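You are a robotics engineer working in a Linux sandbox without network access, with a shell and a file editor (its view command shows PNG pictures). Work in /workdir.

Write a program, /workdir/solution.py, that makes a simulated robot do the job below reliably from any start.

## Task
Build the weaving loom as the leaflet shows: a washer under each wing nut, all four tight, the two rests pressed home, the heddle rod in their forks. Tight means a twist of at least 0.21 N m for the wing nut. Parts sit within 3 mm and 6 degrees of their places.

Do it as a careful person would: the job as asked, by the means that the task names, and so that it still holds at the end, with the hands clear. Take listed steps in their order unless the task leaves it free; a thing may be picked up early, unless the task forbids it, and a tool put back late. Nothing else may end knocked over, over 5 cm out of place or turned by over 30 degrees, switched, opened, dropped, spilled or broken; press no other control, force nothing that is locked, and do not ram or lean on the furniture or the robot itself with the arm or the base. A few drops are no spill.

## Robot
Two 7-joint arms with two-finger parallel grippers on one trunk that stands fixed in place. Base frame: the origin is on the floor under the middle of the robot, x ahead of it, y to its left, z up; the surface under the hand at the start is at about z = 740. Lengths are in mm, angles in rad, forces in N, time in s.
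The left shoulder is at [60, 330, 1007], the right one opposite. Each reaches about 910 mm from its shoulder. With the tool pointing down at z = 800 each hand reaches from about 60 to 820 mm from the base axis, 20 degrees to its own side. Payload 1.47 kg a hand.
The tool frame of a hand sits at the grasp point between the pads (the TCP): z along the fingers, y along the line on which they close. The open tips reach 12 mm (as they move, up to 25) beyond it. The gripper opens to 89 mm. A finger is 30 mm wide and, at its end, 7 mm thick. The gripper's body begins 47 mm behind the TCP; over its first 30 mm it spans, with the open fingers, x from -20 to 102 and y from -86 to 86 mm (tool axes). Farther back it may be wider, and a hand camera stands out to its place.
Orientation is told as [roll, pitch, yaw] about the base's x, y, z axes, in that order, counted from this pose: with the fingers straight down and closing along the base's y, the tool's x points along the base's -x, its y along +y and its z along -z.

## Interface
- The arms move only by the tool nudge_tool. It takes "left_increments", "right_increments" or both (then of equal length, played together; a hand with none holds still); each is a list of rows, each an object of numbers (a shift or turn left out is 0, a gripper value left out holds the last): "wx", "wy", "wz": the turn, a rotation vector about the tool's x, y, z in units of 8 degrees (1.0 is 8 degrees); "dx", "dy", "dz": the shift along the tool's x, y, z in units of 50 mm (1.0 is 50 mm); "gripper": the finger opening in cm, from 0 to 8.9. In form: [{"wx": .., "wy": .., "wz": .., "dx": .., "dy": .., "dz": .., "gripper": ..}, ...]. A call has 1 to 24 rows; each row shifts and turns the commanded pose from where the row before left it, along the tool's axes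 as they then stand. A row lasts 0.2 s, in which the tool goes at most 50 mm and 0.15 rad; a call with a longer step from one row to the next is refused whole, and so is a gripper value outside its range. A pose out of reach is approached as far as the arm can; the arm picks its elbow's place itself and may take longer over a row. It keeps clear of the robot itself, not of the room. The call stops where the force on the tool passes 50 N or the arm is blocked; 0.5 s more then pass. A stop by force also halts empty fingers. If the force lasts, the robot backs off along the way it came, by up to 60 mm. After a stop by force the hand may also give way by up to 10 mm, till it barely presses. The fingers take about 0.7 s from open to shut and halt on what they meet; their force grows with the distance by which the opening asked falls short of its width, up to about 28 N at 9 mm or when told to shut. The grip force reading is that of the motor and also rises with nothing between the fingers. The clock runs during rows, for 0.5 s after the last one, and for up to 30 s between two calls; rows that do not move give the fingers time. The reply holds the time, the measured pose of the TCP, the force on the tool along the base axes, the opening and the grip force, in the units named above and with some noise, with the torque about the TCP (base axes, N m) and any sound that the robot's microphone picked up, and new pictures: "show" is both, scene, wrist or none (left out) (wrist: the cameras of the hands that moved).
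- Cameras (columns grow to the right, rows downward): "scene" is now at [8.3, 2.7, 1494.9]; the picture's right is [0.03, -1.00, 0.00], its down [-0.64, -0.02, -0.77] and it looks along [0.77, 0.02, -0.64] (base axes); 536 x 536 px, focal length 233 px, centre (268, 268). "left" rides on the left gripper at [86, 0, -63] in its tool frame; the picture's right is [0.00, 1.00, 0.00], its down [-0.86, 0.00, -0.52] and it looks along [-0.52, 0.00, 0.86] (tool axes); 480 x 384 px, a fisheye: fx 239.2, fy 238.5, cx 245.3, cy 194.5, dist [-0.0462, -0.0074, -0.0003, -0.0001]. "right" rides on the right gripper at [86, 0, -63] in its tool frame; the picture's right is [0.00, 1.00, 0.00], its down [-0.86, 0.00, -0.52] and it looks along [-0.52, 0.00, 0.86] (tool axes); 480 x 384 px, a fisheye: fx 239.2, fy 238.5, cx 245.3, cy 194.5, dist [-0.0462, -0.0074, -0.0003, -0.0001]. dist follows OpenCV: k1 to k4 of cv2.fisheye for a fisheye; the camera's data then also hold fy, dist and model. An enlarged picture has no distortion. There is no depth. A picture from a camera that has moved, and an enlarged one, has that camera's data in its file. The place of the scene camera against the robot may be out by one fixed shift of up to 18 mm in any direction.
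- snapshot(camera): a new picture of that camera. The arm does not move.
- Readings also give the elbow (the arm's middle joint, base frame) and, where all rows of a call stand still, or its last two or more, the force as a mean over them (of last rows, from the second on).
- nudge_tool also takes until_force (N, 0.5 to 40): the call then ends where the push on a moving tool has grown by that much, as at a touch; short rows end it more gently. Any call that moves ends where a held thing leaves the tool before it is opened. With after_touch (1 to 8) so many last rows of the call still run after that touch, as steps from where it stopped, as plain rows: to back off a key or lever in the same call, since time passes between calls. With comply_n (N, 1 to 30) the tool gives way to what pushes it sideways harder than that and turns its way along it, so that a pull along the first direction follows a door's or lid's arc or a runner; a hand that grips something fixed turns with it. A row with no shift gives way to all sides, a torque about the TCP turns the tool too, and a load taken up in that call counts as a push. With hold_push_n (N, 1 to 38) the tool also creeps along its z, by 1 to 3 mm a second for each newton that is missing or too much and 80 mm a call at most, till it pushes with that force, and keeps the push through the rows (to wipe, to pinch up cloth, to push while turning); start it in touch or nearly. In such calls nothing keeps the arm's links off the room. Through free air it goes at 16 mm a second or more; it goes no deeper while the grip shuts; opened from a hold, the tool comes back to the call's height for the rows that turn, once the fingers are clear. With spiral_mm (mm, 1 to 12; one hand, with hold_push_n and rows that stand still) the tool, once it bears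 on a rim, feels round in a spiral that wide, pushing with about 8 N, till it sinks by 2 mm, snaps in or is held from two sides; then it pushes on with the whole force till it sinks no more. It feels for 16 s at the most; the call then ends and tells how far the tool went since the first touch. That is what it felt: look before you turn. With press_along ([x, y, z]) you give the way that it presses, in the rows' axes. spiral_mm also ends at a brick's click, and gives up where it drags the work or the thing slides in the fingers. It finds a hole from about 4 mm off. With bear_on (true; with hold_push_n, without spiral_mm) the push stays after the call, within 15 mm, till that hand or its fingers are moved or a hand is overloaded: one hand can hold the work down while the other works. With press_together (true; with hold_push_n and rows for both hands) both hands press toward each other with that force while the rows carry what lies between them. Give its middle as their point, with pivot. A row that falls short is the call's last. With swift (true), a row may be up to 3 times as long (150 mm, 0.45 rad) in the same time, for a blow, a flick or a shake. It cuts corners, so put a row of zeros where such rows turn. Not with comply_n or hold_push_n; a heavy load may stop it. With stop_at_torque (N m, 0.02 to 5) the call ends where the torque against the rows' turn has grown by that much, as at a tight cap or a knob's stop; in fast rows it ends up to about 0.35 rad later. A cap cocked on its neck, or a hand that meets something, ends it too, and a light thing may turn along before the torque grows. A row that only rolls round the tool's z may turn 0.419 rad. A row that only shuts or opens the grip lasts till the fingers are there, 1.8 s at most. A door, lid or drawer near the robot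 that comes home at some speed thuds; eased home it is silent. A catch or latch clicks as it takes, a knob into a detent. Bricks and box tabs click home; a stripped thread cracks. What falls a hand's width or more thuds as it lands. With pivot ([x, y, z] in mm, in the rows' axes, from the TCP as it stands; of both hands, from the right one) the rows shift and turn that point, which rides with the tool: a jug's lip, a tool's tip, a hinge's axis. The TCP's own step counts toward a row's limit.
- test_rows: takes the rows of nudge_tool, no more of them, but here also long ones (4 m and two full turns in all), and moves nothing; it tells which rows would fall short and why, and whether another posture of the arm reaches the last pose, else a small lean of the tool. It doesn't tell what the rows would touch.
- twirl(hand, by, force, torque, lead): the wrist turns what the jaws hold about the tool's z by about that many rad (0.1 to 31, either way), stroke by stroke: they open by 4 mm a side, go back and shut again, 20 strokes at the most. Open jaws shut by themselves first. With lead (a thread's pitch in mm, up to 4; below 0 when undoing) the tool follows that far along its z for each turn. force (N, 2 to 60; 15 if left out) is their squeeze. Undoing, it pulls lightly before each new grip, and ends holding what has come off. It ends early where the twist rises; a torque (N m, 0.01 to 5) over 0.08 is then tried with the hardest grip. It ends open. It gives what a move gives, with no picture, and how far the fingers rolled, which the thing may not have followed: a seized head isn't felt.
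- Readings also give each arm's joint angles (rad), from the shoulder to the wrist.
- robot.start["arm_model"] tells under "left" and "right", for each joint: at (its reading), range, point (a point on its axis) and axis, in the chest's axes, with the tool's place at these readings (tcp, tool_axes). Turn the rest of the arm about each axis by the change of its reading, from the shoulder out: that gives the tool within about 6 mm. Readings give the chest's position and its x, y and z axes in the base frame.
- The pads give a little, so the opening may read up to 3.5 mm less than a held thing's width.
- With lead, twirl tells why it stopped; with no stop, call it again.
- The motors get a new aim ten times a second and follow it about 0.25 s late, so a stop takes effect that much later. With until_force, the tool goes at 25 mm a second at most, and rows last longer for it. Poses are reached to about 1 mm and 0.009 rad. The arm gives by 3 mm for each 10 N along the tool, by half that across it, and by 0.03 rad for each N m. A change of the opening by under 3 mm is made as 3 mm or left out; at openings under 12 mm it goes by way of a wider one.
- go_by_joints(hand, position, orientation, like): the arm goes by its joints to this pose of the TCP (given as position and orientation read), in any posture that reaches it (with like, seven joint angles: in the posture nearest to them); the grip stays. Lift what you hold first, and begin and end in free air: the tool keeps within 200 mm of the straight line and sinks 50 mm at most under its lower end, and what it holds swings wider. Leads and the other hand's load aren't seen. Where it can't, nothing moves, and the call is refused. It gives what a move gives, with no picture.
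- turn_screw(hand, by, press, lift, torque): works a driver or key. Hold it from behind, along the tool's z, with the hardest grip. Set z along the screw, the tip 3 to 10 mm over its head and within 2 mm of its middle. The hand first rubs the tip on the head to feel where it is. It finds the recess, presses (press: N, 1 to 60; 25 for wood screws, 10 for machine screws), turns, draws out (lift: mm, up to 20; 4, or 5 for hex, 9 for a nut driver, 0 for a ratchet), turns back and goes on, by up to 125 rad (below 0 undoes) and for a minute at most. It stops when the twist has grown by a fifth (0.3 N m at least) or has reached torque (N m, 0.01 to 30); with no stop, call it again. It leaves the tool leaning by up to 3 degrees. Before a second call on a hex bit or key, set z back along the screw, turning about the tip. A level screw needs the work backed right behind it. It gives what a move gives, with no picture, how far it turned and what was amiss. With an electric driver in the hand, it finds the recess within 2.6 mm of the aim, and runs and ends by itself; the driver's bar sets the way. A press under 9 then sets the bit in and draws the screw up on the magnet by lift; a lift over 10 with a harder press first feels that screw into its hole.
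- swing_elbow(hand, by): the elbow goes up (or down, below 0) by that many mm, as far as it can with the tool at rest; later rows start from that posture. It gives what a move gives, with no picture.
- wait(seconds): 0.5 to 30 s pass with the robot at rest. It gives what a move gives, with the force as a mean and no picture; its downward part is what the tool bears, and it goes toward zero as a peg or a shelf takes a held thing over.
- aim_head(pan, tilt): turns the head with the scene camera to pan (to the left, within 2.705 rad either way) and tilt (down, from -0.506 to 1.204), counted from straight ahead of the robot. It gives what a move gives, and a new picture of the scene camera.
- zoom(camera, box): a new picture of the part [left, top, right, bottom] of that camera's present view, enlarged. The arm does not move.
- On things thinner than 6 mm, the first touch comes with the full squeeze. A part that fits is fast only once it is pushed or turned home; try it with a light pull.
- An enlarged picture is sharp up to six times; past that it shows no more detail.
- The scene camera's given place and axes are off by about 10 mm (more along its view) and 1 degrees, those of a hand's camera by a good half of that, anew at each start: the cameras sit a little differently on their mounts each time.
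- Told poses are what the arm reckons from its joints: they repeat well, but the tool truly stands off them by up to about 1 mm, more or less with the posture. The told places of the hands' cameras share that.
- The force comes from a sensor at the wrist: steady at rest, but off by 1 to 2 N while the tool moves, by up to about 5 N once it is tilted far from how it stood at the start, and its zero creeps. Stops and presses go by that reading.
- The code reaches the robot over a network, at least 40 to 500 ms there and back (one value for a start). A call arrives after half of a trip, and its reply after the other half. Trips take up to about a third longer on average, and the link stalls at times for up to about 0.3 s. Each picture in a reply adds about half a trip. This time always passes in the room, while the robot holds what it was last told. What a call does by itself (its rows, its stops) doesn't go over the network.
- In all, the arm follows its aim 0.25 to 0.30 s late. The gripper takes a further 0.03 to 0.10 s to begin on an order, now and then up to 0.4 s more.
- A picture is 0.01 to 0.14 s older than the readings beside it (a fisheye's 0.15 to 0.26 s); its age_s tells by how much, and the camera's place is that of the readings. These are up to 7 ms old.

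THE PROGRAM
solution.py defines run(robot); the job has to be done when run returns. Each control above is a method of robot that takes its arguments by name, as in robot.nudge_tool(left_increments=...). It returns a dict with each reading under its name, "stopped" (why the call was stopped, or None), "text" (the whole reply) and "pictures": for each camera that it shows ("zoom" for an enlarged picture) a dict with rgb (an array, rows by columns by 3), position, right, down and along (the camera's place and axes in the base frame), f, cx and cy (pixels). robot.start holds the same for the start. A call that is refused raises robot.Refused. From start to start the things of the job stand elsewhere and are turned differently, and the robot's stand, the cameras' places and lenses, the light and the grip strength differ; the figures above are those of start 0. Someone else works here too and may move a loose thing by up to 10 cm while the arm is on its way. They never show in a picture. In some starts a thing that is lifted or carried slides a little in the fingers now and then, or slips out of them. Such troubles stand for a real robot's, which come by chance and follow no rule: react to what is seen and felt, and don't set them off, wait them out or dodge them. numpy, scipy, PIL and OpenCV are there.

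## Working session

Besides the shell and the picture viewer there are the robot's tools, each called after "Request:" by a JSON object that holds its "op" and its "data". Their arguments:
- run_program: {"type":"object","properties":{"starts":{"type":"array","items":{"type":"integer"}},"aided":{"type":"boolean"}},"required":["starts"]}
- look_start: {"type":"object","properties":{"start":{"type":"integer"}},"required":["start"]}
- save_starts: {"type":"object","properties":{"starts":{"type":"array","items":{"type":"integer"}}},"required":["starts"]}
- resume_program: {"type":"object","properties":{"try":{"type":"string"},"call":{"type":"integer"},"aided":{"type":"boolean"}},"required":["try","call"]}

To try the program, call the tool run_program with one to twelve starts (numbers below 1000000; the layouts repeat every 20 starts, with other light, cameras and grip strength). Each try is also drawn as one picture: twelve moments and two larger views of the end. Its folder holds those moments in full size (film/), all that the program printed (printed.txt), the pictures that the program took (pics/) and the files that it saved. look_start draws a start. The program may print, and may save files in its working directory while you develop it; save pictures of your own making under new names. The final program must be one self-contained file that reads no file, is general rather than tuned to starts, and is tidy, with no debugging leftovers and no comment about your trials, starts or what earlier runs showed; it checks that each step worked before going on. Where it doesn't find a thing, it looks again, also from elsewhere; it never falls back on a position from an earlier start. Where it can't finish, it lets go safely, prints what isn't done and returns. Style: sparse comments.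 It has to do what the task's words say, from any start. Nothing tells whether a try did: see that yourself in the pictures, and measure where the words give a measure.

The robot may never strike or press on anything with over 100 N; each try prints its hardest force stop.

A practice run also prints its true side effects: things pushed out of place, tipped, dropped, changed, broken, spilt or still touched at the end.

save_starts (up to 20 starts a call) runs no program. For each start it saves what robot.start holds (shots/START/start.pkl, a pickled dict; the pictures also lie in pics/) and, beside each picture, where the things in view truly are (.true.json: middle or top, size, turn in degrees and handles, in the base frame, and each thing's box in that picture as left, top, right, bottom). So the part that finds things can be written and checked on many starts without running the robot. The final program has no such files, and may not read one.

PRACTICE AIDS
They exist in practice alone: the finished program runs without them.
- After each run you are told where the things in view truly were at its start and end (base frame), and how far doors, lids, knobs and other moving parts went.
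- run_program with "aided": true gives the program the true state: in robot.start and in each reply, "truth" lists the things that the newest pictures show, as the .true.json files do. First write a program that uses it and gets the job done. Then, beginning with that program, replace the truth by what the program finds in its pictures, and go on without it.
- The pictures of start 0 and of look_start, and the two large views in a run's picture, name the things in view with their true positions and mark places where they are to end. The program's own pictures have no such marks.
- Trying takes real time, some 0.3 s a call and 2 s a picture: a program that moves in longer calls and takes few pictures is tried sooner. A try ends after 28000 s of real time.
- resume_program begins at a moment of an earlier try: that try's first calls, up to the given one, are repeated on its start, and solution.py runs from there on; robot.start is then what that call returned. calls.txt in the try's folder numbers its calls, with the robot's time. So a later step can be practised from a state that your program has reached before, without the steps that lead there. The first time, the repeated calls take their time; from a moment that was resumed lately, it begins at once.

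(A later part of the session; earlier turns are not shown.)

```bash
cd /workdir; mkdir -p tmp; python3 -c "
from PIL import Image
ims=[Image.open(f'shots/{i}/pics/000_scene.png') for i in range(20)]
for k in range(2):
    W=Image.new('RGB',(536*3,400*3))
    for j in range(9):
        i=k*9+j
        W.paste(ims[i].crop((0,80,536,480)),((j%3)*536,(j//3)*400))
    W.save(f'tmp/m{k}.png')
"
python3 - <<'E'
import json,glob
for i in range(20):
    T={}
    for c in ['scene','left','right']:
        for t in json.load(open(f'/workdir/shots/{i}/pics/000_{c}.true.json'))['things']:
            T[(t['name'],tuple(t['centre']))]=t
    print('---',i)
    for k in sorted(T):
        t=T[k]; print('  ',t['name'],t['centre'],t['size'],t['yaw'],t['tilt'],t['foot_top_z'],{a:b for a,b in t.items() if a not in('name','centre','size','yaw','tilt','foot_top_z','box')} or '')
E
```

```text
--- 0
   heddle rest [765.0, -305.0, 757.0] [40.0, 16.0, 50.0] 50.0 90 [749.0, 765.0] 
   heddle rest [793.0, -139.0, 757.0] [40.0, 16.0, 50.0] -25.0 90 [749.0, 765.0] 
   heddle rod [679.0, -67.0, 760.0] [22.0, 214.0, 22.0] -90.0 11 [747.0, 773.0] 
   loom rail [594.0, 55.0, 773.0] [280.0, 32.0, 48.0] 33.0 0 [749.0, 797.0] 
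   loom rail [660.0, 229.0, 773.0] [280.0, 32.0, 48.0] 11.0 0 [749.0, 797.0] 
   steel washer [569.0, -125.0, 758.0] [18.0, 18.0, 2.0] -90.0 0 [757.0, 759.0] 
   steel washer [629.0, -125.0, 758.0] [18.0, 18.0, 2.0] -90.0 0 [757.0, 759.0] 
   steel washer [689.0, -125.0, 758.0] [18.0, 18.0, 2.0] -90.0 0 [757.0, 759.0] 
   warp beam [659.0, 385.0, 761.0] [220.0, 30.0, 24.0] 0.0 0 [749.0, 773.0] 
   warp beam [706.0, 442.0, 761.0] [220.0, 30.0, 24.0] -179.0 0 [749.0, 773.0] 
   wing nut [627.0, -329.0, 748.0] [32.0, 14.0, 18.0] -5.0 146 [737.0, 759.0] 
   wing nut [691.0, -229.0, 754.0] [32.0, 14.0, 18.0] 126.0 116 [744.0, 764.0] 
   wing nut [738.0, -177.0, 754.0] [32.0, 14.0, 18.0] -174.0 116 [744.0, 764.0] 
   wing nut [741.0, -239.0, 755.0] [32.0, 14.0, 18.0] -52.0 98 [743.0, 766.0] 
   work board [689.0, 120.0, 751.0] [880.0, 360.0, 23.0] -90.0 0 [740.0, 763.0] 
--- 1
   heddle rest [716.0, -280.0, 755.0] [40.0, 16.0, 50.0] -111.0 90 [740.0, 769.0] 
   heddle rest [725.0, -162.0, 757.0] [40.0, 16.0, 50.0] 20.0 90 [749.0, 765.0] 
   heddle rod [629.0, -17.0, 760.0] [22.0, 214.0, 22.0] -90.0 11 [747.0, 773.0] 
   loom rail [505.0, 141.0, 773.0] [280.0, 32.0, 48.0] 58.0 0 [749.0, 797.0] 
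   loom rail [700.0, 263.0, 773.0] [280.0, 32.0, 48.0] 101.0 0 [749.0, 797.0] 
   steel washer [519.0, -75.0, 758.0] [18.0, 18.0, 2.0] -90.0 0 [757.0, 759.0] 
   steel washer [579.0, -75.0, 758.0] [18.0, 18.0, 2.0] -90.0 0 [757.0, 759.0] 
   steel washer [639.0, -75.0, 758.0] [18.0, 18.0, 2.0] -90.0 0 [757.0, 759.0] 
   warp beam [609.0, 435.0, 761.0] [220.0, 30.0, 24.0] 0.0 0 [749.0, 773.0] 
   warp beam [701.0, 524.0, 761.0] [220.0, 30.0, 24.0] -18.0 0 [749.0, 773.0] 
   wing nut [493.0, -158.0, 755.0] [32.0, 14.0, 18.0] -165.0 99 [746.0, 763.0] 
   wing nut [539.0, -165.0, 754.0] [32.0, 14.0, 18.0] 164.0 116 [744.0, 764.0] 
   wing nut [564.0, -120.0, 754.0] [32.0, 14.0, 18.0] -49.0 116 [744.0, 764.0] 
   wing nut [592.0, -198.0, 754.0] [32.0, 14.0, 18.0] 139.0 116 [744.0, 764.0] 
   work board [639.0, 170.0, 751.0] [880.0, 360.0, 23.0] -90.0 0 [740.0, 763.0] 
--- 2
   heddle rest [569.0, -253.0, 757.0] [40.0, 16.0, 50.0] -81.0 90 [749.0, 765.0] 
   heddle rest [719.0, -219.0, 757.0] [40.0, 16.0, 50.0] 34.0 90 [749.0, 765.0] 
   heddle rod [629.0, -17.0, 760.0] [22.0, 214.0, 22.0] -90.0 11 [747.0, 773.0] 
   loom rail [510.0, 265.0, 773.0] [280.0, 32.0, 48.0] 105.0 0 [749.0, 797.0] 
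   loom rail [703.0, 205.0, 773.0] [280.0, 32.0, 48.0] -134.0 0 [749.0, 797.0] 
   steel washer [519.0, -75.0, 758.0] [18.0, 18.0, 2.0] -90.0 0 [757.0, 759.0] 
   steel washer [579.0, -75.0, 758.0] [18.0, 18.0, 2.0] -90.0 0 [757.0, 759.0] 
   steel washer [639.0, -75.0, 758.0] [18.0, 18.0, 2.0] -90.0 0 [757.0, 759.0] 
   warp beam [539.0, 526.0, 761.0] [220.0, 30.0, 24.0] -153.0 0 [749.0, 773.0] 
   warp beam [609.0, 435.0, 761.0] [220.0, 30.0, 24.0] 0.0 0 [749.0, 773.0] 
   wing nut [505.0, -239.0, 755.0] [32.0, 14.0, 18.0] -16.0 98 [743.0, 766.0] 
   wing nut [574.0, -143.0, 754.0] [32.0, 14.0, 18.0] 73.0 116 [744.0, 764.0] 
   wing nut [648.0, -246.0, 754.0] [32.0, 14.0, 18.0] 71.0 116 [744.0, 764.0] 
   wing nut [734.0, -144.0, 754.0] [32.0, 14.0, 18.0] 151.0 116 [744.0, 764.0] 
   work board [639.0, 170.0, 751.0] [880.0, 360.0, 23.0] -90.0 0 [740.0, 763.0] 
--- 3
   heddle rest [686.0, -170.0, 757.0] [40.0, 16.0, 50.0] -111.0 90 [749.0, 765.0] 
   heddle rest [745.0, -212.0, 757.0] [40.0, 16.0, 50.0] -7.0 90 [749.0, 765.0] 
   heddle rod [679.0, -17.0, 760.0] [22.0, 214.0, 22.0] -90.0 11 [747.0, 773.0] 
   loom rail [570.0, 215.0, 773.0] [280.0, 32.0, 48.0] 61.0 0 [749.0, 797.0] 
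   loom rail [766.0, 282.0, 773.0] [280.0, 32.0, 48.0] -126.0 0 [749.0, 797.0] 
   steel washer [569.0, -75.0, 758.0] [18.0, 18.0, 2.0] -90.0 0 [757.0, 759.0] 
   warp beam [659.0, 435.0, 761.0] [220.0, 30.0, 24.0] 0.0 0 [749.0, 773.0] 
   warp beam [702.0, 522.0, 761.0] [220.0, 30.0, 24.0] -170.0 0 [749.0, 773.0] 
   wing nut [550.0, -141.0, 754.0] [32.0, 14.0, 18.0] 115.0 116 [744.0, 764.0] 
   wing nut [618.0, -292.0, 746.0] [32.0, 14.0, 18.0] 16.0 98 [734.0, 757.0] 
   wing nut [727.0, -259.0, 754.0] [32.0, 14.0, 18.0] -118.0 116 [744.0, 764.0] 
   wing nut [780.0, -121.0, 754.0] [32.0, 14.0, 18.0] -138.0 116 [744.0, 764.0] 
--- 4
   heddle rest [573.0, -138.0, 757.0] [40.0, 16.0, 50.0] 159.0 90 [749.0, 765.0] 
   heddle rest [636.0, -283.0, 753.0] [40.0, 16.0, 50.0] -170.0 71 [736.0, 770.0] 
   heddle rod [629.0, -17.0, 760.0] [22.0, 214.0, 22.0] -90.0 11 [747.0, 773.0] 
   loom rail [544.0, 170.0, 773.0] [280.0, 32.0, 48.0] -90.0 0 [749.0, 797.0] 
   loom rail [691.0, 200.0, 773.0] [280.0, 32.0, 48.0] 65.0 0 [749.0, 797.0] 
   steel washer [519.0, -75.0, 758.0] [18.0, 18.0, 2.0] -90.0 0 [757.0, 759.0] 
   steel washer [579.0, -75.0, 758.0] [18.0, 18.0, 2.0] -90.0 0 [757.0, 759.0] 
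   steel washer [639.0, -75.0, 758.0] [18.0, 18.0, 2.0] -90.0 0 [757.0, 759.0] 
   warp beam [548.0, 437.0, 761.0] [220.0, 30.0, 24.0] 7.0 0 [749.0, 773.0] 
   warp beam [647.0, 590.0, 761.0] [220.0, 30.0, 24.0] 11.0 0 [749.0, 773.0] 
   wing nut [508.0, -262.0, 754.0] [32.0, 14.0, 18.0] 131.0 116 [744.0, 764.0] 
   wing nut [520.0, -189.0, 755.0] [32.0, 14.0, 18.0] -175.0 98 [743.0, 766.0] 
   wing nut [564.0, -259.0, 755.0] [32.0, 14.0, 18.0] 95.0 98 [743.0, 766.0] 
   wing nut [691.0, -251.0, 754.0] [32.0, 14.0, 18.0] 41.0 116 [744.0, 764.0] 
   work board [639.0, 170.0, 751.0] [880.0, 360.0, 23.0] -90.0 0 [740.0, 763.0] 
--- 5
   heddle rest [715.0, -191.0, 757.0] [40.0, 16.0, 50.0] -155.0 90 [749.0, 765.0] 
   heddle rest [778.0, -294.0, 757.0] [40.0, 16.0, 50.0] 147.0 90 [749.0, 765.0] 
   heddle rod [679.0, -67.0, 760.0] [22.0, 214.0, 22.0] -90.0 11 [747.0, 773.0] 
   loom rail [541.0, 101.0, 773.0] [280.0, 32.0, 48.0] -169.0 0 [749.0, 797.0] 
   loom rail [689.0, 315.0, 773.0] [280.0, 32.0, 48.0] 0.0 0 [749.0, 797.0] 
   steel washer [569.0, -125.0, 758.0] [18.0, 18.0, 2.0] -90.0 0 [757.0, 759.0] 
   steel washer [629.0, -125.0, 758.0] [18.0, 18.0, 2.0] -90.0 0 [757.0, 759.0] 
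   warp beam [613.0, 486.0, 761.0] [220.0, 30.0, 24.0] -169.0 0 [749.0, 773.0] 
   warp beam [659.0, 385.0, 761.0] [220.0, 30.0, 24.0] 0.0 0 [749.0, 773.0] 
   wing nut [553.0, -215.0, 754.0] [32.0, 14.0, 18.0] -102.0 116 [744.0, 764.0] 
   wing nut [626.0, -224.0, 754.0] [32.0, 14.0, 18.0] -177.0 116 [744.0, 764.0] 
   wing nut [672.0, -294.0, 755.0] [32.0, 14.0, 18.0] 164.0 98 [743.0, 766.0] 
   wing nut [757.0, -242.0, 754.0] [32.0, 14.0, 18.0] 118.0 116 [744.0, 764.0] 
   work board [689.0, 120.0, 751.0] [880.0, 360.0, 23.0] -90.0 0 [740.0, 763.0] 
--- 6
   heddle rest [576.0, -240.0, 757.0] [40.0, 16.0, 50.0] 133.0 90 [749.0, 765.0] 
   heddle rest [588.0, -317.0, 757.0] [40.0, 16.0, 50.0] 12.0 90 [749.0, 765.0] 
   heddle rod [629.0, -117.0, 760.0] [22.0, 214.0, 22.0] -90.0 11 [747.0, 773.0] 
   loom rail [542.0, 125.0, 773.0] [280.0, 32.0, 48.0] 28.0 0 [749.0, 797.0] 
   loom rail [639.0, 265.0, 773.0] [280.0, 32.0, 48.0] 0.0 0 [749.0, 797.0] 
   steel washer [519.0, -175.0, 758.0] [18.0, 18.0, 2.0] -90.0 0 [757.0, 759.0] 
   steel washer [579.0, -175.0, 758.0] [18.0, 18.0, 2.0] -90.0 0 [757.0, 759.0] 
   steel washer [639.0, -175.0, 758.0] [18.0, 18.0, 2.0] -90.0 0 [757.0, 759.0] 
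   warp beam [583.0, 472.0, 761.0] [220.0, 30.0, 24.0] -167.0 0 [749.0, 773.0] 
   warp beam [651.0, 317.0, 761.0] [220.0, 30.0, 24.0] 180.0 0 [749.0, 773.0] 
   wing nut [487.0, -262.0, 754.0] [32.0, 14.0, 18.0] 166.0 116 [744.0, 764.0] 
   wing nut [671.0, -357.0, 755.0] [32.0, 14.0, 18.0] 60.0 98 [743.0, 766.0] 
   wing nut [714.0, -266.0, 754.0] [32.0, 14.0, 18.0] 171.0 116 [744.0, 764.0] 
   wing nut [742.0, -217.0, 754.0] [32.0, 14.0, 18.0] -79.0 116 [744.0, 764.0] 
   work board [639.0, 70.0, 751.0] [880.0, 360.0, 23.0] -90.0 0 [740.0, 763.0] 
--- 7
   heddle rest [607.0, -235.0, 774.0] [40.0, 16.0, 50.0] 167.0 16 [747.0, 801.0] 
   heddle rest [608.0, -267.0, 757.0] [40.0, 16.0, 50.0] 167.0 90 [749.0, 765.0] 
   heddle rod [629.0, -17.0, 760.0] [22.0, 214.0, 22.0] -90.0 11 [747.0, 773.0] 
   loom rail [468.0, 177.0, 773.0] [280.0, 32.0, 48.0] -136.0 0 [749.0, 797.0] 
   loom rail [622.0, 230.0, 773.0] [280.0, 32.0, 48.0] 91.0 0 [749.0, 797.0] 
   steel washer [519.0, -75.0, 758.0] [18.0, 18.0, 2.0] -90.0 0 [757.0, 759.0] 
   steel washer [579.0, -75.0, 758.0] [18.0, 18.0, 2.0] -90.0 0 [757.0, 759.0] 
   steel washer [639.0, -75.0, 758.0] [18.0, 18.0, 2.0] -90.0 0 [757.0, 759.0] 
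   warp beam [655.0, 586.0, 761.0] [220.0, 30.0, 24.0] -7.0 0 [749.0, 773.0] 
   warp beam [675.0, 461.0, 761.0] [220.0, 30.0, 24.0] -37.0 0 [749.0, 773.0] 
   wing nut [664.0, -278.0, 747.0] [32.0, 14.0, 18.0] -99.0 89 [734.0, 760.0] 
   wing nut [706.0, -233.0, 754.0] [32.0, 14.0, 18.0] -86.0 116 [744.0, 764.0] 
   wing nut [731.0, -185.0, 754.0] [32.0, 14.0, 18.0] -126.0 116 [744.0, 764.0] 
   wing nut [746.0, -116.0, 755.0] [32.0, 14.0, 18.0] -30.0 99 [746.0, 763.0] 
   work board [639.0, 170.0, 751.0] [880.0, 360.0, 23.0] -90.0 0 [740.0, 763.0] 
--- 8
   heddle rest [657.0, -353.0, 776.0] [40.0, 16.0, 50.0] 86.0 0 [751.0, 801.0] 
   heddle rest [698.0, -386.0, 757.0] [40.0, 16.0, 50.0] -47.0 90 [749.0, 765.0] 
   heddle rod [629.0, -167.0, 760.0] [22.0, 214.0, 22.0] -90.0 11 [747.0, 773.0] 
   loom rail [468.0, 23.0, 773.0] [280.0, 32.0, 48.0] 160.0 0 [749.0, 797.0] 
   loom rail [647.0, 184.0, 773.0] [280.0, 32.0, 48.0] 171.0 0 [749.0, 797.0] 
   steel washer [519.0, -225.0, 758.0] [18.0, 18.0, 2.0] -90.0 0 [757.0, 759.0] 
   steel washer [579.0, -225.0, 758.0] [18.0, 18.0, 2.0] -90.0 0 [757.0, 759.0] 
   steel washer [639.0, -225.0, 758.0] [18.0, 18.0, 2.0] -90.0 0 [757.0, 759.0] 
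   warp beam [580.0, 398.0, 761.0] [220.0, 30.0, 24.0] 176.0 0 [749.0, 773.0] 
   warp beam [609.0, 285.0, 761.0] [220.0, 30.0, 24.0] 0.0 0 [749.0, 773.0] 
   wing nut [507.0, -430.0, 747.0] [32.0, 14.0, 18.0] -141.0 90 [735.0, 760.0] 
   wing nut [605.0, -385.0, 754.0] [32.0, 14.0, 18.0] -9.0 116 [744.0, 764.0] 
   wing nut [696.0, -328.0, 755.0] [32.0, 14.0, 18.0] 107.0 99 [746.0, 763.0] 
   wing nut [741.0, -341.0, 754.0] [32.0, 14.0, 18.0] 156.0 116 [744.0, 764.0] 
   work board [639.0, 20.0, 751.0] [880.0, 360.0, 23.0] -90.0 0 [740.0, 763.0] 
--- 9
   heddle rest [593.0, -356.0, 757.0] [40.0, 16.0, 50.0] 98.0 90 [749.0, 765.0] 
   heddle rest [756.0, -355.0, 757.0] [40.0, 16.0, 50.0] -24.0 90 [749.0, 765.0] 
   heddle rod [679.0, -117.0, 760.0] [22.0, 214.0, 22.0] -90.0 11 [747.0, 773.0] 
   loom rail [530.0, 43.0, 773.0] [280.0, 32.0, 48.0] -179.0 0 [749.0, 797.0] 
   loom rail [812.0, 152.0, 773.0] [280.0, 32.0, 48.0] -104.0 0 [749.0, 797.0] 
   steel washer [569.0, -175.0, 758.0] [18.0, 18.0, 2.0] -90.0 0 [757.0, 759.0] 
   steel washer [629.0, -175.0, 758.0] [18.0, 18.0, 2.0] -90.0 0 [757.0, 759.0] 
   steel washer [689.0, -175.0, 758.0] [18.0, 18.0, 2.0] -90.0 0 [757.0, 759.0] 
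   warp beam [637.0, 491.0, 761.0] [220.0, 30.0, 24.0] 86.0 0 [749.0, 773.0] 
   warp beam [659.0, 335.0, 761.0] [220.0, 30.0, 24.0] 0.0 0 [749.0, 773.0] 
   wing nut [646.0, -293.0, 754.0] [32.0, 14.0, 18.0] 0.0 116 [744.0, 764.0] 
   wing nut [648.0, -216.0, 754.0] [32.0, 14.0, 18.0] -59.0 116 [744.0, 764.0] 
   wing nut [693.0, -347.0, 754.0] [32.0, 14.0, 18.0] 163.0 116 [744.0, 764.0] 
   work board [689.0, 70.0, 751.0] [880.0, 360.0, 23.0] -90.0 0 [740.0, 763.0] 
--- 10
   heddle rest [585.0, -252.0, 757.0] [40.0, 16.0, 50.0] 90.0 90 [749.0, 765.0] 
   heddle rest [686.0, -263.0, 757.0] [40.0, 16.0, 50.0] -48.0 90 [749.0, 765.0] 
   heddle rod [679.0, -17.0, 760.0] [22.0, 214.0, 22.0] -90.0 11 [747.0, 773.0] 
   loom rail [538.0, 267.0, 773.0] [280.0, 32.0, 48.0] -87.0 0 [749.0, 797.0] 
   loom rail [719.0, 199.0, 773.0] [280.0, 32.0, 48.0] -115.0 0 [749.0, 797.0] 
   steel washer [569.0, -75.0, 758.0] [18.0, 18.0, 2.0] -90.0 0 [757.0, 759.0] 
   steel washer [629.0, -75.0, 758.0] [18.0, 18.0, 2.0] -90.0 0 [757.0, 759.0] 
   warp beam [635.0, 471.0, 761.0] [220.0, 30.0, 24.0] 177.0 0 [749.0, 773.0] 
   warp beam [637.0, 589.0, 761.0] [220.0, 30.0, 24.0] 152.0 0 [749.0, 773.0] 
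   wing nut [606.0, -162.0, 754.0] [32.0, 14.0, 18.0] 179.0 116 [744.0, 764.0] 
   wing nut [607.0, -125.0, 754.0] [32.0, 14.0, 18.0] 65.0 116 [744.0, 764.0] 
   wing nut [653.0, -210.0, 754.0] [32.0, 14.0, 18.0] 112.0 116 [744.0, 764.0] 
   wing nut [756.0, -252.0, 754.0] [32.0, 14.0, 18.0] -149.0 116 [744.0, 764.0] 
   work board [689.0, 170.0, 751.0] [880.0, 360.0, 23.0] -90.0 0 [740.0, 763.0] 
--- 11
   heddle rest [559.0, -302.0, 776.0] [40.0, 16.0, 50.0] 71.0 0 [751.0, 801.0] 
   heddle rest [622.0, -253.0, 757.0] [40.0, 16.0, 50.0] -109.0 90 [749.0, 765.0] 
   heddle rod [679.0, -117.0, 760.0] [22.0, 214.0, 22.0] -90.0 11 [747.0, 773.0] 
   loom rail [523.0, 66.0, 773.0] [280.0, 32.0, 48.0] -115.0 0 [749.0, 797.0] 
   loom rail [692.0, 120.0, 773.0] [280.0, 32.0, 48.0] -87.0 0 [749.0, 797.0] 
   steel washer [569.0, -175.0, 758.0] [18.0, 18.0, 2.0] -90.0 0 [757.0, 759.0] 
   steel washer [629.0, -175.0, 758.0] [18.0, 18.0, 2.0] -90.0 0 [757.0, 759.0] 
   warp beam [612.0, 478.0, 761.0] [220.0, 30.0, 24.0] -50.0 0 [749.0, 773.0] 
   warp beam [659.0, 335.0, 761.0] [220.0, 30.0, 24.0] 0.0 0 [749.0, 773.0] 
   wing nut [632.0, -367.0, 752.0] [32.0, 14.0, 18.0] 101.0 137 [736.0, 769.0] 
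   wing nut [641.0, -301.0, 754.0] [32.0, 14.0, 18.0] 4.0 116 [744.0, 764.0] 
   wing nut [752.0, -316.0, 754.0] [32.0, 14.0, 18.0] 131.0 116 [744.0, 764.0] 
   wing nut [774.0, -268.0, 755.0] [32.0, 14.0, 18.0] 172.0 99 [746.0, 763.0] 
   work board [689.0, 70.0, 751.0] [880.0, 360.0, 23.0] -90.0 0 [740.0, 763.0] 
--- 12
   heddle rest [523.0, -261.0, 757.0] [40.0, 16.0, 50.0] 161.0 90 [749.0, 765.0] 
   heddle rest [617.0, -352.0, 757.0] [40.0, 16.0, 50.0] 58.0 90 [749.0, 765.0] 
   heddle rod [629.0, -117.0, 760.0] [22.0, 214.0, 22.0] -90.0 11 [747.0, 773.0] 
   loom rail [509.0, 65.0, 773.0] [280.0, 32.0, 48.0] 123.0 0 [749.0, 797.0] 
   loom rail [639.0, 265.0, 773.0] [280.0, 32.0, 48.0] 0.0 0 [749.0, 797.0] 
   steel washer [519.0, -175.0, 758.0] [18.0, 18.0, 2.0] -90.0 0 [757.0, 759.0] 
   steel washer [579.0, -175.0, 758.0] [18.0, 18.0, 2.0] -90.0 0 [757.0, 759.0] 
   steel washer [639.0, -175.0, 758.0] [18.0, 18.0, 2.0] -90.0 0 [757.0, 759.0] 
   warp beam [564.0, 488.0, 761.0] [220.0, 30.0, 24.0] 86.0 0 [749.0, 773.0] 
   warp beam [641.0, 331.0, 761.0] [220.0, 30.0, 24.0] 9.0 0 [749.0, 773.0] 
   wing nut [607.0, -294.0, 754.0] [32.0, 14.0, 18.0] -101.0 116 [744.0, 764.0] 
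   wing nut [696.0, -357.0, 754.0] [32.0, 14.0, 18.0] -126.0 116 [744.0, 764.0] 
   wing nut [718.0, -269.0, 755.0] [32.0, 14.0, 18.0] -125.0 98 [743.0, 766.0] 
   wing nut [739.0, -209.0, 754.0] [32.0, 14.0, 18.0] -133.0 116 [744.0, 764.0] 
   work board [639.0, 70.0, 751.0] [880.0, 360.0, 23.0] -90.0 0 [740.0, 763.0] 
--- 13
   heddle rest [589.0, -231.0, 757.0] [40.0, 16.0, 50.0] 167.0 90 [749.0, 765.0] 
   heddle rest [630.0, -253.0, 757.0] [40.0, 16.0, 50.0] 66.0 90 [749.0, 765.0] 
   heddle rod [629.0, -17.0, 760.0] [22.0, 214.0, 22.0] -90.0 11 [747.0, 773.0] 
   loom rail [501.0, 200.0, 773.0] [280.0, 32.0, 48.0] 102.0 0 [749.0, 797.0] 
   loom rail [691.0, 191.0, 773.0] [280.0, 32.0, 48.0] -128.0 0 [749.0, 797.0] 
   steel washer [519.0, -75.0, 758.0] [18.0, 18.0, 2.0] -90.0 0 [757.0, 759.0] 
   steel washer [579.0, -75.0, 758.0] [18.0, 18.0, 2.0] -90.0 0 [757.0, 759.0] 
   steel washer [639.0, -75.0, 758.0] [18.0, 18.0, 2.0] -90.0 0 [757.0, 759.0] 
   warp beam [587.0, 414.0, 761.0] [220.0, 30.0, 24.0] -19.0 0 [749.0, 773.0] 
   warp beam [628.0, 533.0, 761.0] [220.0, 30.0, 24.0] 13.0 0 [749.0, 773.0] 
   wing nut [493.0, -192.0, 754.0] [32.0, 14.0, 18.0] -93.0 116 [744.0, 764.0] 
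   wing nut [499.0, -237.0, 754.0] [32.0, 14.0, 18.0] -41.0 116 [744.0, 764.0] 
   wing nut [715.0, -229.0, 754.0] [32.0, 14.0, 18.0] -119.0 116 [744.0, 764.0] 
   wing nut [741.0, -168.0, 754.0] [32.0, 14.0, 18.0] -36.0 116 [744.0, 764.0] 
   work board [639.0, 170.0, 751.0] [880.0, 360.0, 23.0] -90.0 0 [740.0, 763.0] 
--- 14
   heddle rest [529.0, -458.0, 757.0] [40.0, 16.0, 50.0] 5.0 90 [749.0, 765.0] 
   heddle rest [590.0, -413.0, 757.0] [40.0, 16.0, 50.0] 156.0 90 [749.0, 765.0] 
   heddle rod [629.0, -217.0, 760.0] [22.0, 214.0, 22.0] -90.0 11 [747.0, 773.0] 
   loom rail [481.0, 32.0, 773.0] [280.0, 32.0, 48.0] -26.0 0 [749.0, 797.0] 
   loom rail [677.0, 62.0, 773.0] [280.0, 32.0, 48.0] -80.0 0 [749.0, 797.0] 
   steel washer [519.0, -275.0, 758.0] [18.0, 18.0, 2.0] -90.0 0 [757.0, 759.0] 
   warp beam [609.0, 235.0, 761.0] [220.0, 30.0, 24.0] 0.0 0 [749.0, 773.0] 
   warp beam [657.0, 372.0, 761.0] [220.0, 30.0, 24.0] -32.0 0 [749.0, 773.0] 
   wing nut [573.0, -325.0, 754.0] [32.0, 14.0, 18.0] -162.0 116 [744.0, 764.0] 
   wing nut [678.0, -325.0, 754.0] [32.0, 14.0, 18.0] -124.0 116 [744.0, 764.0] 
   work board [639.0, -30.0, 751.0] [880.0, 360.0, 23.0] -90.0 0 [740.0, 763.0] 
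--- 15
   heddle rest [645.0, -258.0, 757.0] [40.0, 16.0, 50.0] -113.0 90 [749.0, 765.0] 
   heddle rest [742.0, -214.0, 757.0] [40.0, 16.0, 50.0] 0.0 90 [749.0, 765.0] 
   heddle rod [629.0, -17.0, 760.0] [22.0, 214.0, 22.0] -90.0 11 [747.0, 773.0] 
   loom rail [465.0, 78.0, 773.0] [280.0, 32.0, 48.0] -18.0 0 [749.0, 797.0] 
   loom rail [719.0, 211.0, 773.0] [280.0, 32.0, 48.0] 110.0 0 [749.0, 797.0] 
   steel washer [519.0, -75.0, 758.0] [18.0, 18.0, 2.0] -90.0 0 [757.0, 759.0] 
   steel washer [579.0, -75.0, 758.0] [18.0, 18.0, 2.0] -90.0 0 [757.0, 759.0] 
   warp beam [563.0, 574.0, 761.0] [220.0, 30.0, 24.0] 166.0 0 [749.0, 773.0] 
   warp beam [643.0, 435.0, 761.0] [220.0, 30.0, 24.0] -4.0 0 [749.0, 773.0] 
   wing nut [507.0, -155.0, 754.0] [32.0, 14.0, 18.0] -118.0 116 [744.0, 764.0] 
   wing nut [540.0, -265.0, 753.0] [32.0, 14.0, 18.0] 31.0 125 [740.0, 767.0] 
   wing nut [682.0, -176.0, 754.0] [32.0, 14.0, 18.0] -20.0 116 [744.0, 764.0] 
   wing nut [707.0, -118.0, 754.0] [32.0, 14.0, 18.0] 3.0 116 [744.0, 764.0] 
--- 16
   heddle rest [515.0, -326.0, 757.0] [40.0, 16.0, 50.0] 86.0 90 [749.0, 765.0] 
   heddle rest [679.0, -322.0, 757.0] [40.0, 16.0, 50.0] 150.0 90 [749.0, 765.0] 
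   heddle rod [629.0, -167.0, 760.0] [22.0, 214.0, 22.0] -90.0 11 [747.0, 773.0] 
   loom rail [489.0, 114.0, 773.0] [280.0, 32.0, 48.0] -159.0 0 [749.0, 797.0] 
   loom rail [687.0, 41.0, 773.0] [280.0, 32.0, 48.0] -89.0 0 [749.0, 797.0] 
   steel washer [519.0, -225.0, 758.0] [18.0, 18.0, 2.0] -90.0 0 [757.0, 759.0] 
   steel washer [579.0, -225.0, 758.0] [18.0, 18.0, 2.0] -90.0 0 [757.0, 759.0] 
   steel washer [639.0, -225.0, 758.0] [18.0, 18.0, 2.0] -90.0 0 [757.0, 759.0] 
   warp beam [609.0, 285.0, 761.0] [220.0, 30.0, 24.0] 0.0 0 [749.0, 773.0] 
   warp beam [646.0, 435.0, 761.0] [220.0, 30.0, 24.0] 93.0 0 [749.0, 773.0] 
   wing nut [607.0, -408.0, 755.0] [32.0, 14.0, 18.0] -48.0 98 [743.0, 766.0] 
   wing nut [609.0, -295.0, 754.0] [32.0, 14.0, 18.0] 29.0 116 [744.0, 764.0] 
   wing nut [672.0, -409.0, 754.0] [32.0, 14.0, 18.0] 84.0 116 [744.0, 764.0] 
   wing nut [743.0, -264.0, 754.0] [32.0, 14.0, 18.0] -156.0 116 [744.0, 764.0] 
   work board [639.0, 20.0, 751.0] [880.0, 360.0, 23.0] -90.0 0 [740.0, 763.0] 
--- 17
   heddle rest [551.0, -358.0, 757.0] [40.0, 16.0, 50.0] -37.0 90 [749.0, 765.0] 
   heddle rest [644.0, -385.0, 753.0] [40.0, 16.0, 50.0] 153.0 77 [737.0, 769.0] 
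   heddle rod [629.0, -117.0, 760.0] [22.0, 214.0, 22.0] -90.0 11 [747.0, 773.0] 
   loom rail [452.0, 92.0, 772.0] [280.0, 32.0, 48.0] 159.0 4 [740.0, 805.0] 
   loom rail [668.0, 154.0, 773.0] [280.0, 32.0, 48.0] -70.0 0 [749.0, 797.0] 
   steel washer [519.0, -175.0, 758.0] [18.0, 18.0, 2.0] -90.0 0 [757.0, 759.0] 
   steel washer [579.0, -175.0, 758.0] [18.0, 18.0, 2.0] -90.0 0 [757.0, 759.0] 
   steel washer [639.0, -175.0, 758.0] [18.0, 18.0, 2.0] -90.0 0 [757.0, 759.0] 
   warp beam [558.0, 465.0, 761.0] [220.0, 30.0, 24.0] -17.0 0 [749.0, 773.0] 
   warp beam [609.0, 335.0, 761.0] [220.0, 30.0, 24.0] 0.0 0 [749.0, 773.0] 
   wing nut [551.0, -249.0, 754.0] [32.0, 14.0, 18.0] 152.0 116 [744.0, 764.0] 
   wing nut [689.0, -233.0, 755.0] [32.0, 14.0, 18.0] -22.0 99 [746.0, 763.0] 
   wing nut [732.0, -293.0, 754.0] [32.0, 14.0, 18.0] -141.0 116 [744.0, 764.0] 
   wing nut [742.0, -247.0, 754.0] [32.0, 14.0, 18.0] 7.0 116 [744.0, 764.0] 
   work board [639.0, 70.0, 751.0] [880.0, 360.0, 23.0] -90.0 0 [740.0, 763.0] 
--- 18
   heddle rest [620.0, -230.0, 757.0] [40.0, 16.0, 50.0] -24.0 90 [749.0, 765.0] 
   heddle rest [779.0, -228.0, 757.0] [40.0, 16.0, 50.0] -25.0 90 [749.0, 765.0] 
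   heddle rod [679.0, -67.0, 760.0] [22.0, 214.0, 22.0] -90.0 11 [747.0, 773.0] 
   loom rail [555.0, 66.0, 773.0] [280.0, 32.0, 48.0] -3.0 0 [749.0, 797.0] 
   loom rail [689.0, 315.0, 773.0] [280.0, 32.0, 48.0] 0.0 0 [749.0, 797.0] 
   steel washer [569.0, -125.0, 758.0] [18.0, 18.0, 2.0] -90.0 0 [757.0, 759.0] 
   steel washer [629.0, -125.0, 758.0] [18.0, 18.0, 2.0] -90.0 0 [757.0, 759.0] 
   warp beam [673.0, 426.0, 761.0] [220.0, 30.0, 24.0] -5.0 0 [749.0, 773.0] 
   warp beam [689.0, 543.0, 761.0] [220.0, 30.0, 24.0] -18.0 0 [749.0, 773.0] 
   wing nut [537.0, -228.0, 755.0] [32.0, 14.0, 18.0] -24.0 98 [743.0, 766.0] 
   wing nut [583.0, -179.0, 754.0] [32.0, 14.0, 18.0] 180.0 116 [744.0, 764.0] 
   wing nut [633.0, -308.0, 755.0] [32.0, 14.0, 18.0] 30.0 98 [743.0, 766.0] 
   wing nut [745.0, -171.0, 754.0] [32.0, 14.0, 18.0] 151.0 116 [744.0, 764.0] 
   work board [689.0, 120.0, 751.0] [880.0, 360.0, 23.0] -90.0 0 [740.0, 763.0] 
--- 19
   heddle rest [733.0, -366.0, 757.0] [40.0, 16.0, 50.0] 138.0 90 [749.0, 765.0] 
   heddle rest [788.0, -319.0, 757.0] [40.0, 16.0, 50.0] 123.0 90 [749.0, 765.0] 
   heddle rod [679.0, -117.0, 760.0] [22.0, 214.0, 22.0] -90.0 11 [747.0, 773.0] 
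   loom rail [559.0, 104.0, 773.0] [280.0, 32.0, 48.0] -172.0 0 [749.0, 797.0] 
   loom rail [689.0, 265.0, 773.0] [280.0, 32.0, 48.0] 0.0 0 [749.0, 797.0] 
   steel washer [569.0, -175.0, 758.0] [18.0, 18.0, 2.0] -90.0 0 [757.0, 759.0] 
   steel washer [629.0, -175.0, 758.0] [18.0, 18.0, 2.0] -90.0 0 [757.0, 759.0] 
   steel washer [689.0, -175.0, 758.0] [18.0, 18.0, 2.0] -90.0 0 [757.0, 759.0] 
   warp beam [657.0, 470.0, 761.0] [220.0, 30.0, 24.0] 39.0 0 [749.0, 773.0] 
   warp beam [659.0, 335.0, 761.0] [220.0, 30.0, 24.0] 0.0 0 [749.0, 773.0] 
   wing nut [569.0, -242.0, 758.0] [32.0, 14.0, 18.0] -70.0 0 [749.0, 766.0] 
   wing nut [613.0, -219.0, 755.0] [32.0, 14.0, 18.0] 176.0 98 [743.0, 766.0] 
   wing nut [685.0, -354.0, 754.0] [32.0, 14.0, 18.0] -48.0 116 [744.0, 764.0] 
   wing nut [742.0, -245.0, 754.0] [32.0, 14.0, 18.0] -63.0 116 [744.0, 764.0] 
   work board [689.0, 70.0, 751.0] [880.0, 360.0, 23.0] -90.0 0 [740.0, 763.0] 
```

View /workdir/tmp/m0.png

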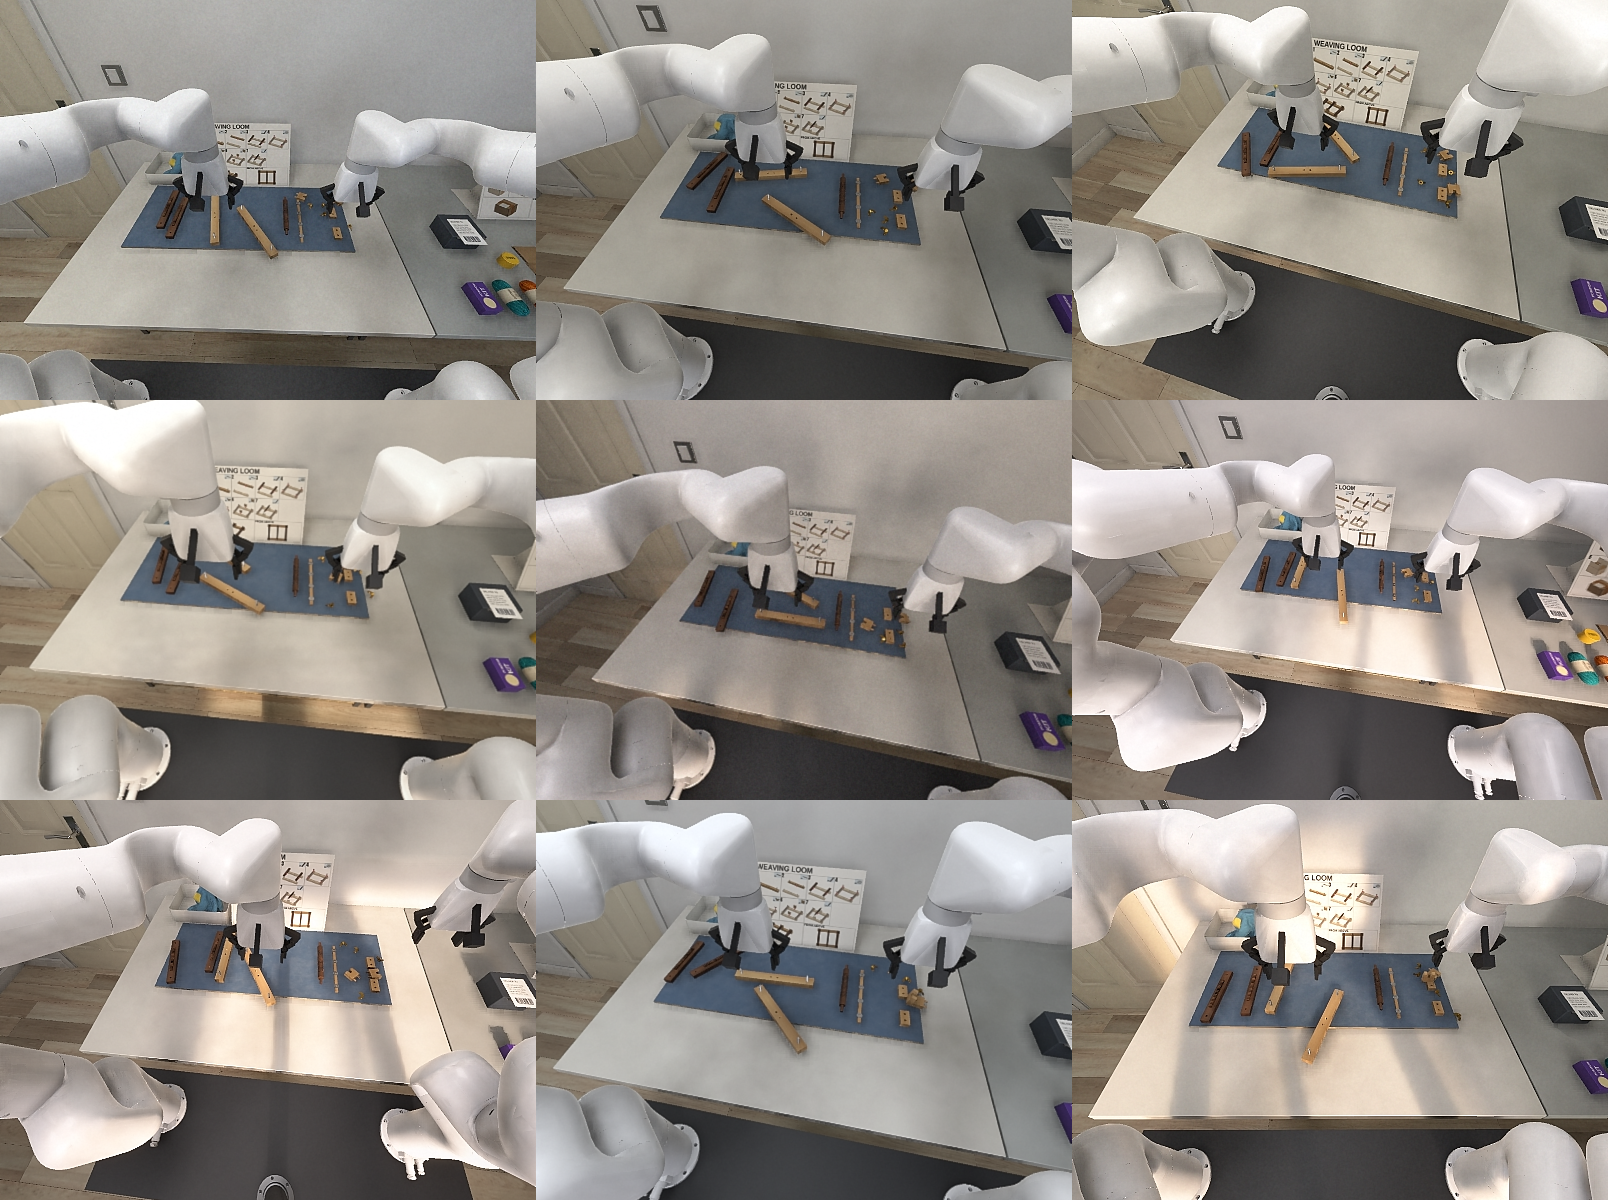

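```bash
cd /workdir; cat > base.py <<'E'
import numpy as np, cv2, time, pickle, os
from scipy.spatial.transform import Rotation as Rot
R0 = np.diag([-1.0, 1.0, -1.0])
def rmat(o): return Rot.from_euler('xyz', o).as_matrix() @ R0
def rpy(R): return Rot.from_matrix(R @ R0.T).as_euler('xyz')
def down(yaw, pitch=0.0): return Rot.from_euler('z', yaw).as_matrix() @ Rot.from_euler('y', pitch).as_matrix() @ R0
class Bot:
    def __init__(s, robot):
        s.r = robot; s.last = robot.start
    def pose(s, h):
        return np.array(s.last[h+'_position'], float), rmat(s.last[h+'_orientation'])
    def call(s, name, **k):
        out = getattr(s.r, name)(**k)
        if 'left_position' in out: s.last = out
        return out
    def rows(s, p0, Ra, p1, Rb, step=40, rstep=0.14):
        rv = Rot.from_matrix(Ra.T @ Rb).as_rotvec()
        n = max(1, int(np.ceil(np.linalg.norm(p1-p0)/step)), int(np.ceil(np.linalg.norm(rv)/rstep)))
        out = []; R = Ra
        for i in range(n):
            d = R.T @ ((p1-p0)/n)/50; w = rv/n/np.radians(8)
            out.append(dict(dx=d[0], dy=d[1], dz=d[2], wx=w[0], wy=w[1], wz=w[2]))
            R = R @ Rot.from_rotvec(rv/n).as_matrix()
        return [{a: float(b) for a, b in r.items()} for r in out]
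    def move(s, h, p, R=None, step=40, grip=None, **k):
        p0, Ra = s.pose(h)
        rows = s.rows(p0, Ra, np.array(p, float), Ra if R is None else R, step)
        if grip is not None: rows[0]['gripper'] = grip/10
        for i in range(0, len(rows), 24):
            out = s.call('nudge_tool', **{h+'_increments': rows[i:i+24]}, **k)
            if out['stopped']: break
        return out
    def grip(s, h, w, **k):
        return s.call('nudge_tool', **{h+'_increments': [{'gripper': w/10}]}, **k)
E
cat > prog.py <<'E'
def run(robot):
    b = Bot(robot)
    print(os.getcwd(), os.listdir('.'), os.path.exists('/workdir/base.py'))
    o = b.move('left', [450, 500, 1050]); print(o['text'])
    o = b.move('right', [450, -450, 1050]); print(o['text'])
    o = b.call('aim_head', pan=0.1, tilt=0.65); print(o['text'])
    o = robot.zoom(camera='scene', box=[210,200,330,320]); print(o['text'], {k:(v if k!='rgb' else v.shape) for k,v in o['pictures']['zoom'].items()})
    o = b.move('left', [700, 130, 950], down(0,-0.6), show='wrist'); print(o['text'])
    o = robot.zoom(camera='left', box=[120,90,360,290]); print(o['text'], {k:(v if k!='rgb' else v.shape) for k,v in o['pictures']['zoom'].items()})
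    o = b.move('left', [620, 330, 900], down(0,0.3), show='wrist'); print(o['text'])
    o = robot.zoom(camera='left', box=[120,90,360,290])
    o = b.move('right', [650, -200, 860], down(0,0.3), show='wrist'); print(o['text'])
    o = robot.zoom(camera='right', box=[120,90,360,290])
    print(o['truth'])
E
cat base.py prog.py > solution.py
```

```text
(no output)
```

Request:
{"op": "run_program", "data": {"starts": [0], "aided": true}}

```text
start 0: the program ran to its end; ended at 15 s after 10 calls; force stops 0; side effects: none; picture: runs/003_start0/film.png
truly, at the start (base frame, mm): loom rail middle [660.0, 229.0, 773.0], turned 11.0 degrees; warp beam middle [659.0, 385.0, 761.0], turned 0.0 degrees; warp beam middle [706.0, 442.0, 761.0], turned -179.0 degrees; steel washer middle [569.0, -125.0, 758.0], turned -90.0 degrees; steel washer middle [629.0, -125.0, 758.0], turned -90.0 degrees; steel washer middle [689.0, -125.0, 758.0], turned -90.0 degrees; heddle rod middle [679.0, -67.0, 760.0], turned -90.0 degrees; heddle rest middle [765.0, -305.0, 757.0], turned 50.0 degrees; heddle rest middle [793.0, -139.0, 757.0], turned -25.0 degrees; wing nut middle [741.0, -239.0, 755.0], turned -52.0 degrees; wing nut middle [627.0, -329.0, 748.0], turned -5.0 degrees; wing nut middle [691.0, -229.0, 754.0], turned 126.0 degrees; wing nut middle [738.0, -177.0, 754.0], turned -174.0 degrees; loom rail middle [594.0, 55.0, 773.0], turned 33.0 degrees; work board middle [689.0, 120.0, 751.0], turned -90.0 degrees
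truly, at the end (base frame, mm): loom rail middle [660.0, 229.0, 773.0], turned 11.0 degrees; warp beam middle [659.0, 385.0, 761.0], turned 0.0 degrees; warp beam middle [706.0, 442.0, 761.0], turned -179.0 degrees; steel washer middle [569.0, -125.0, 758.0], turned -90.0 degrees; steel washer middle [629.0, -125.0, 758.0], turned -90.0 degrees; steel washer middle [689.0, -125.0, 758.0], turned -90.0 degrees; steel washer middle [749.0, -125.0, 758.0], turned -90.0 degrees; heddle rod middle [679.0, -67.0, 760.0], turned -90.0 degrees; heddle rest middle [765.0, -305.0, 757.0], turned 50.0 degrees; heddle rest middle [793.0, -139.0, 757.0], turned -25.0 degrees; wing nut middle [741.0, -239.0, 755.0], turned -52.0 degrees; wing nut middle [627.0, -329.0, 748.0], turned -5.0 degrees; wing nut middle [691.0, -229.0, 754.0], turned 126.0 degrees; wing nut middle [738.0, -177.0, 754.0], turned -174.0 degrees; loom rail middle [594.0, 55.0, 773.0], turned 33.0 degrees; work board middle [689.0, 120.0, 751.0], turned -90.0 degrees
, -2.599]
right_elbow: [333.1, -368.0, 1118.9]
right joints allow a turn about the tool's z of: [5.76, -0.524]
chest position: [-0.1, -0.1, 1007.0]
chest axes: [[1.0, 0.0, 0.0], [0.0, 1.0, 0.0], [0.0, 0.0, 1.0]]
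head pan, tilt: [0.099, 0.649]
[{'name': 'loom rail', 'centre': [660.0, 229.0, 773.0], 'size': [280.0, 32.0, 48.0], 'yaw': 11.0, 'tilt': 0, 'foot_top_z': [749.0, 797.0]}, {'name': 'warp beam', 'centre': [659.0, 385.0, 761.0], 'size': [220.0, 30.0, 24.0], 'yaw': 0.0, 'tilt': 0, 'foot_top_z': [749.0, 773.0]}, {'name': 'warp beam', 'centre': [706.0, 442.0, 761.0], 'size': [220.0, 30.0, 24.0], 'yaw': -179.0, 'tilt': 0, 'foot_top_z': [749.0, 773.0]}, {'name': 'steel washer', 'centre': [569.0, -125.0, 758.0], 'size': [18.0, 18.0, 2.0], 'yaw': -90.0, 'tilt': 0, 'foot_top_z': [757.0, 759.0]}, {'name': 'steel washer', 'centre': [629.0, -125.0, 758.0], 'size': [18.0, 18.0, 2.0], 'yaw': -90.0, 'tilt': 0, 'foot_top_z': [757.0, 759.0]}, {'name': 'steel washer', 'centre': [689.0, -125.0, 758.0], 'size': [18.0, 18.0, 2.0], 'yaw': -90.0, 'tilt': 0, 'foot_top_z': [757.0, 759.0]}, {'name': 'steel washer', 'centre': [749.0, -125.0, 758.0], 'size': [18.0, 18.0, 2.0], 'yaw': -90.0, 'tilt': 0, 'foot_top_z': [757.0, 759.0]}, {'name': 'heddle rod', 'centre': [679.0, -67.0, 760.0], 'size': [22.0, 214.0, 22.0], 'yaw': -90.0, 'tilt': 11, 'foot_top_z': [747.0, 773.0]}, {'name': 'heddle rest', 'centre': [765.0, -305.0, 757.0], 'size': [40.0, 16.0, 50.0], 'yaw': 50.0, 'tilt': 90, 'foot_top_z': [749.0, 765.0]}, {'name': 'heddle rest', 'centre': [793.0, -139.0, 757.0], 'size': [40.0, 16.0, 50.0], 'yaw': -25.0, 'tilt': 90, 'foot_top_z': [749.0, 765.0]}, {'name': 'wing nut', 'centre': [741.0, -239.0, 755.0], 'size': [32.0, 14.0, 18.0], 'yaw': -52.0, 'tilt': 98, 'foot_top_z': [743.0, 766.0]}, {'name': 'wing nut', 'centre': [627.0, -329.0, 748.0], 'size': [32.0, 14.0, 18.0], 'yaw': -5.0, 'tilt': 146, 'foot_top_z': [737.0, 759.0]}, {'name': 'wing nut', 'centre': [691.0, -229.0, 754.0], 'size': [32.0, 14.0,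 18.0], 'yaw': 126.0, 'tilt': 116, 'foot_top_z': [744.0, 764.0]}, {'name': 'wing nut', 'centre': [738.0, -177.0, 754.0], 'size': [32.0, 14.0, 18.0], 'yaw': -174.0, 'tilt': 116, 'foot_top_z': [744.0, 764.0]}, {'name': 'loom rail', 'centre': [594.0, 55.0, 773.0], 'size': [280.0, 32.0, 48.0], 'yaw': 33.0, 'tilt': 0, 'foot_top_z': [749.0, 797.0]}, {'name': 'work board', 'centre': [689.0, 120.0, 751.0], 'size': [880.0, 360.0, 23.0], 'yaw': -90.0, 'tilt': 0, 'foot_top_z': [740.0, 763.0]}]
```

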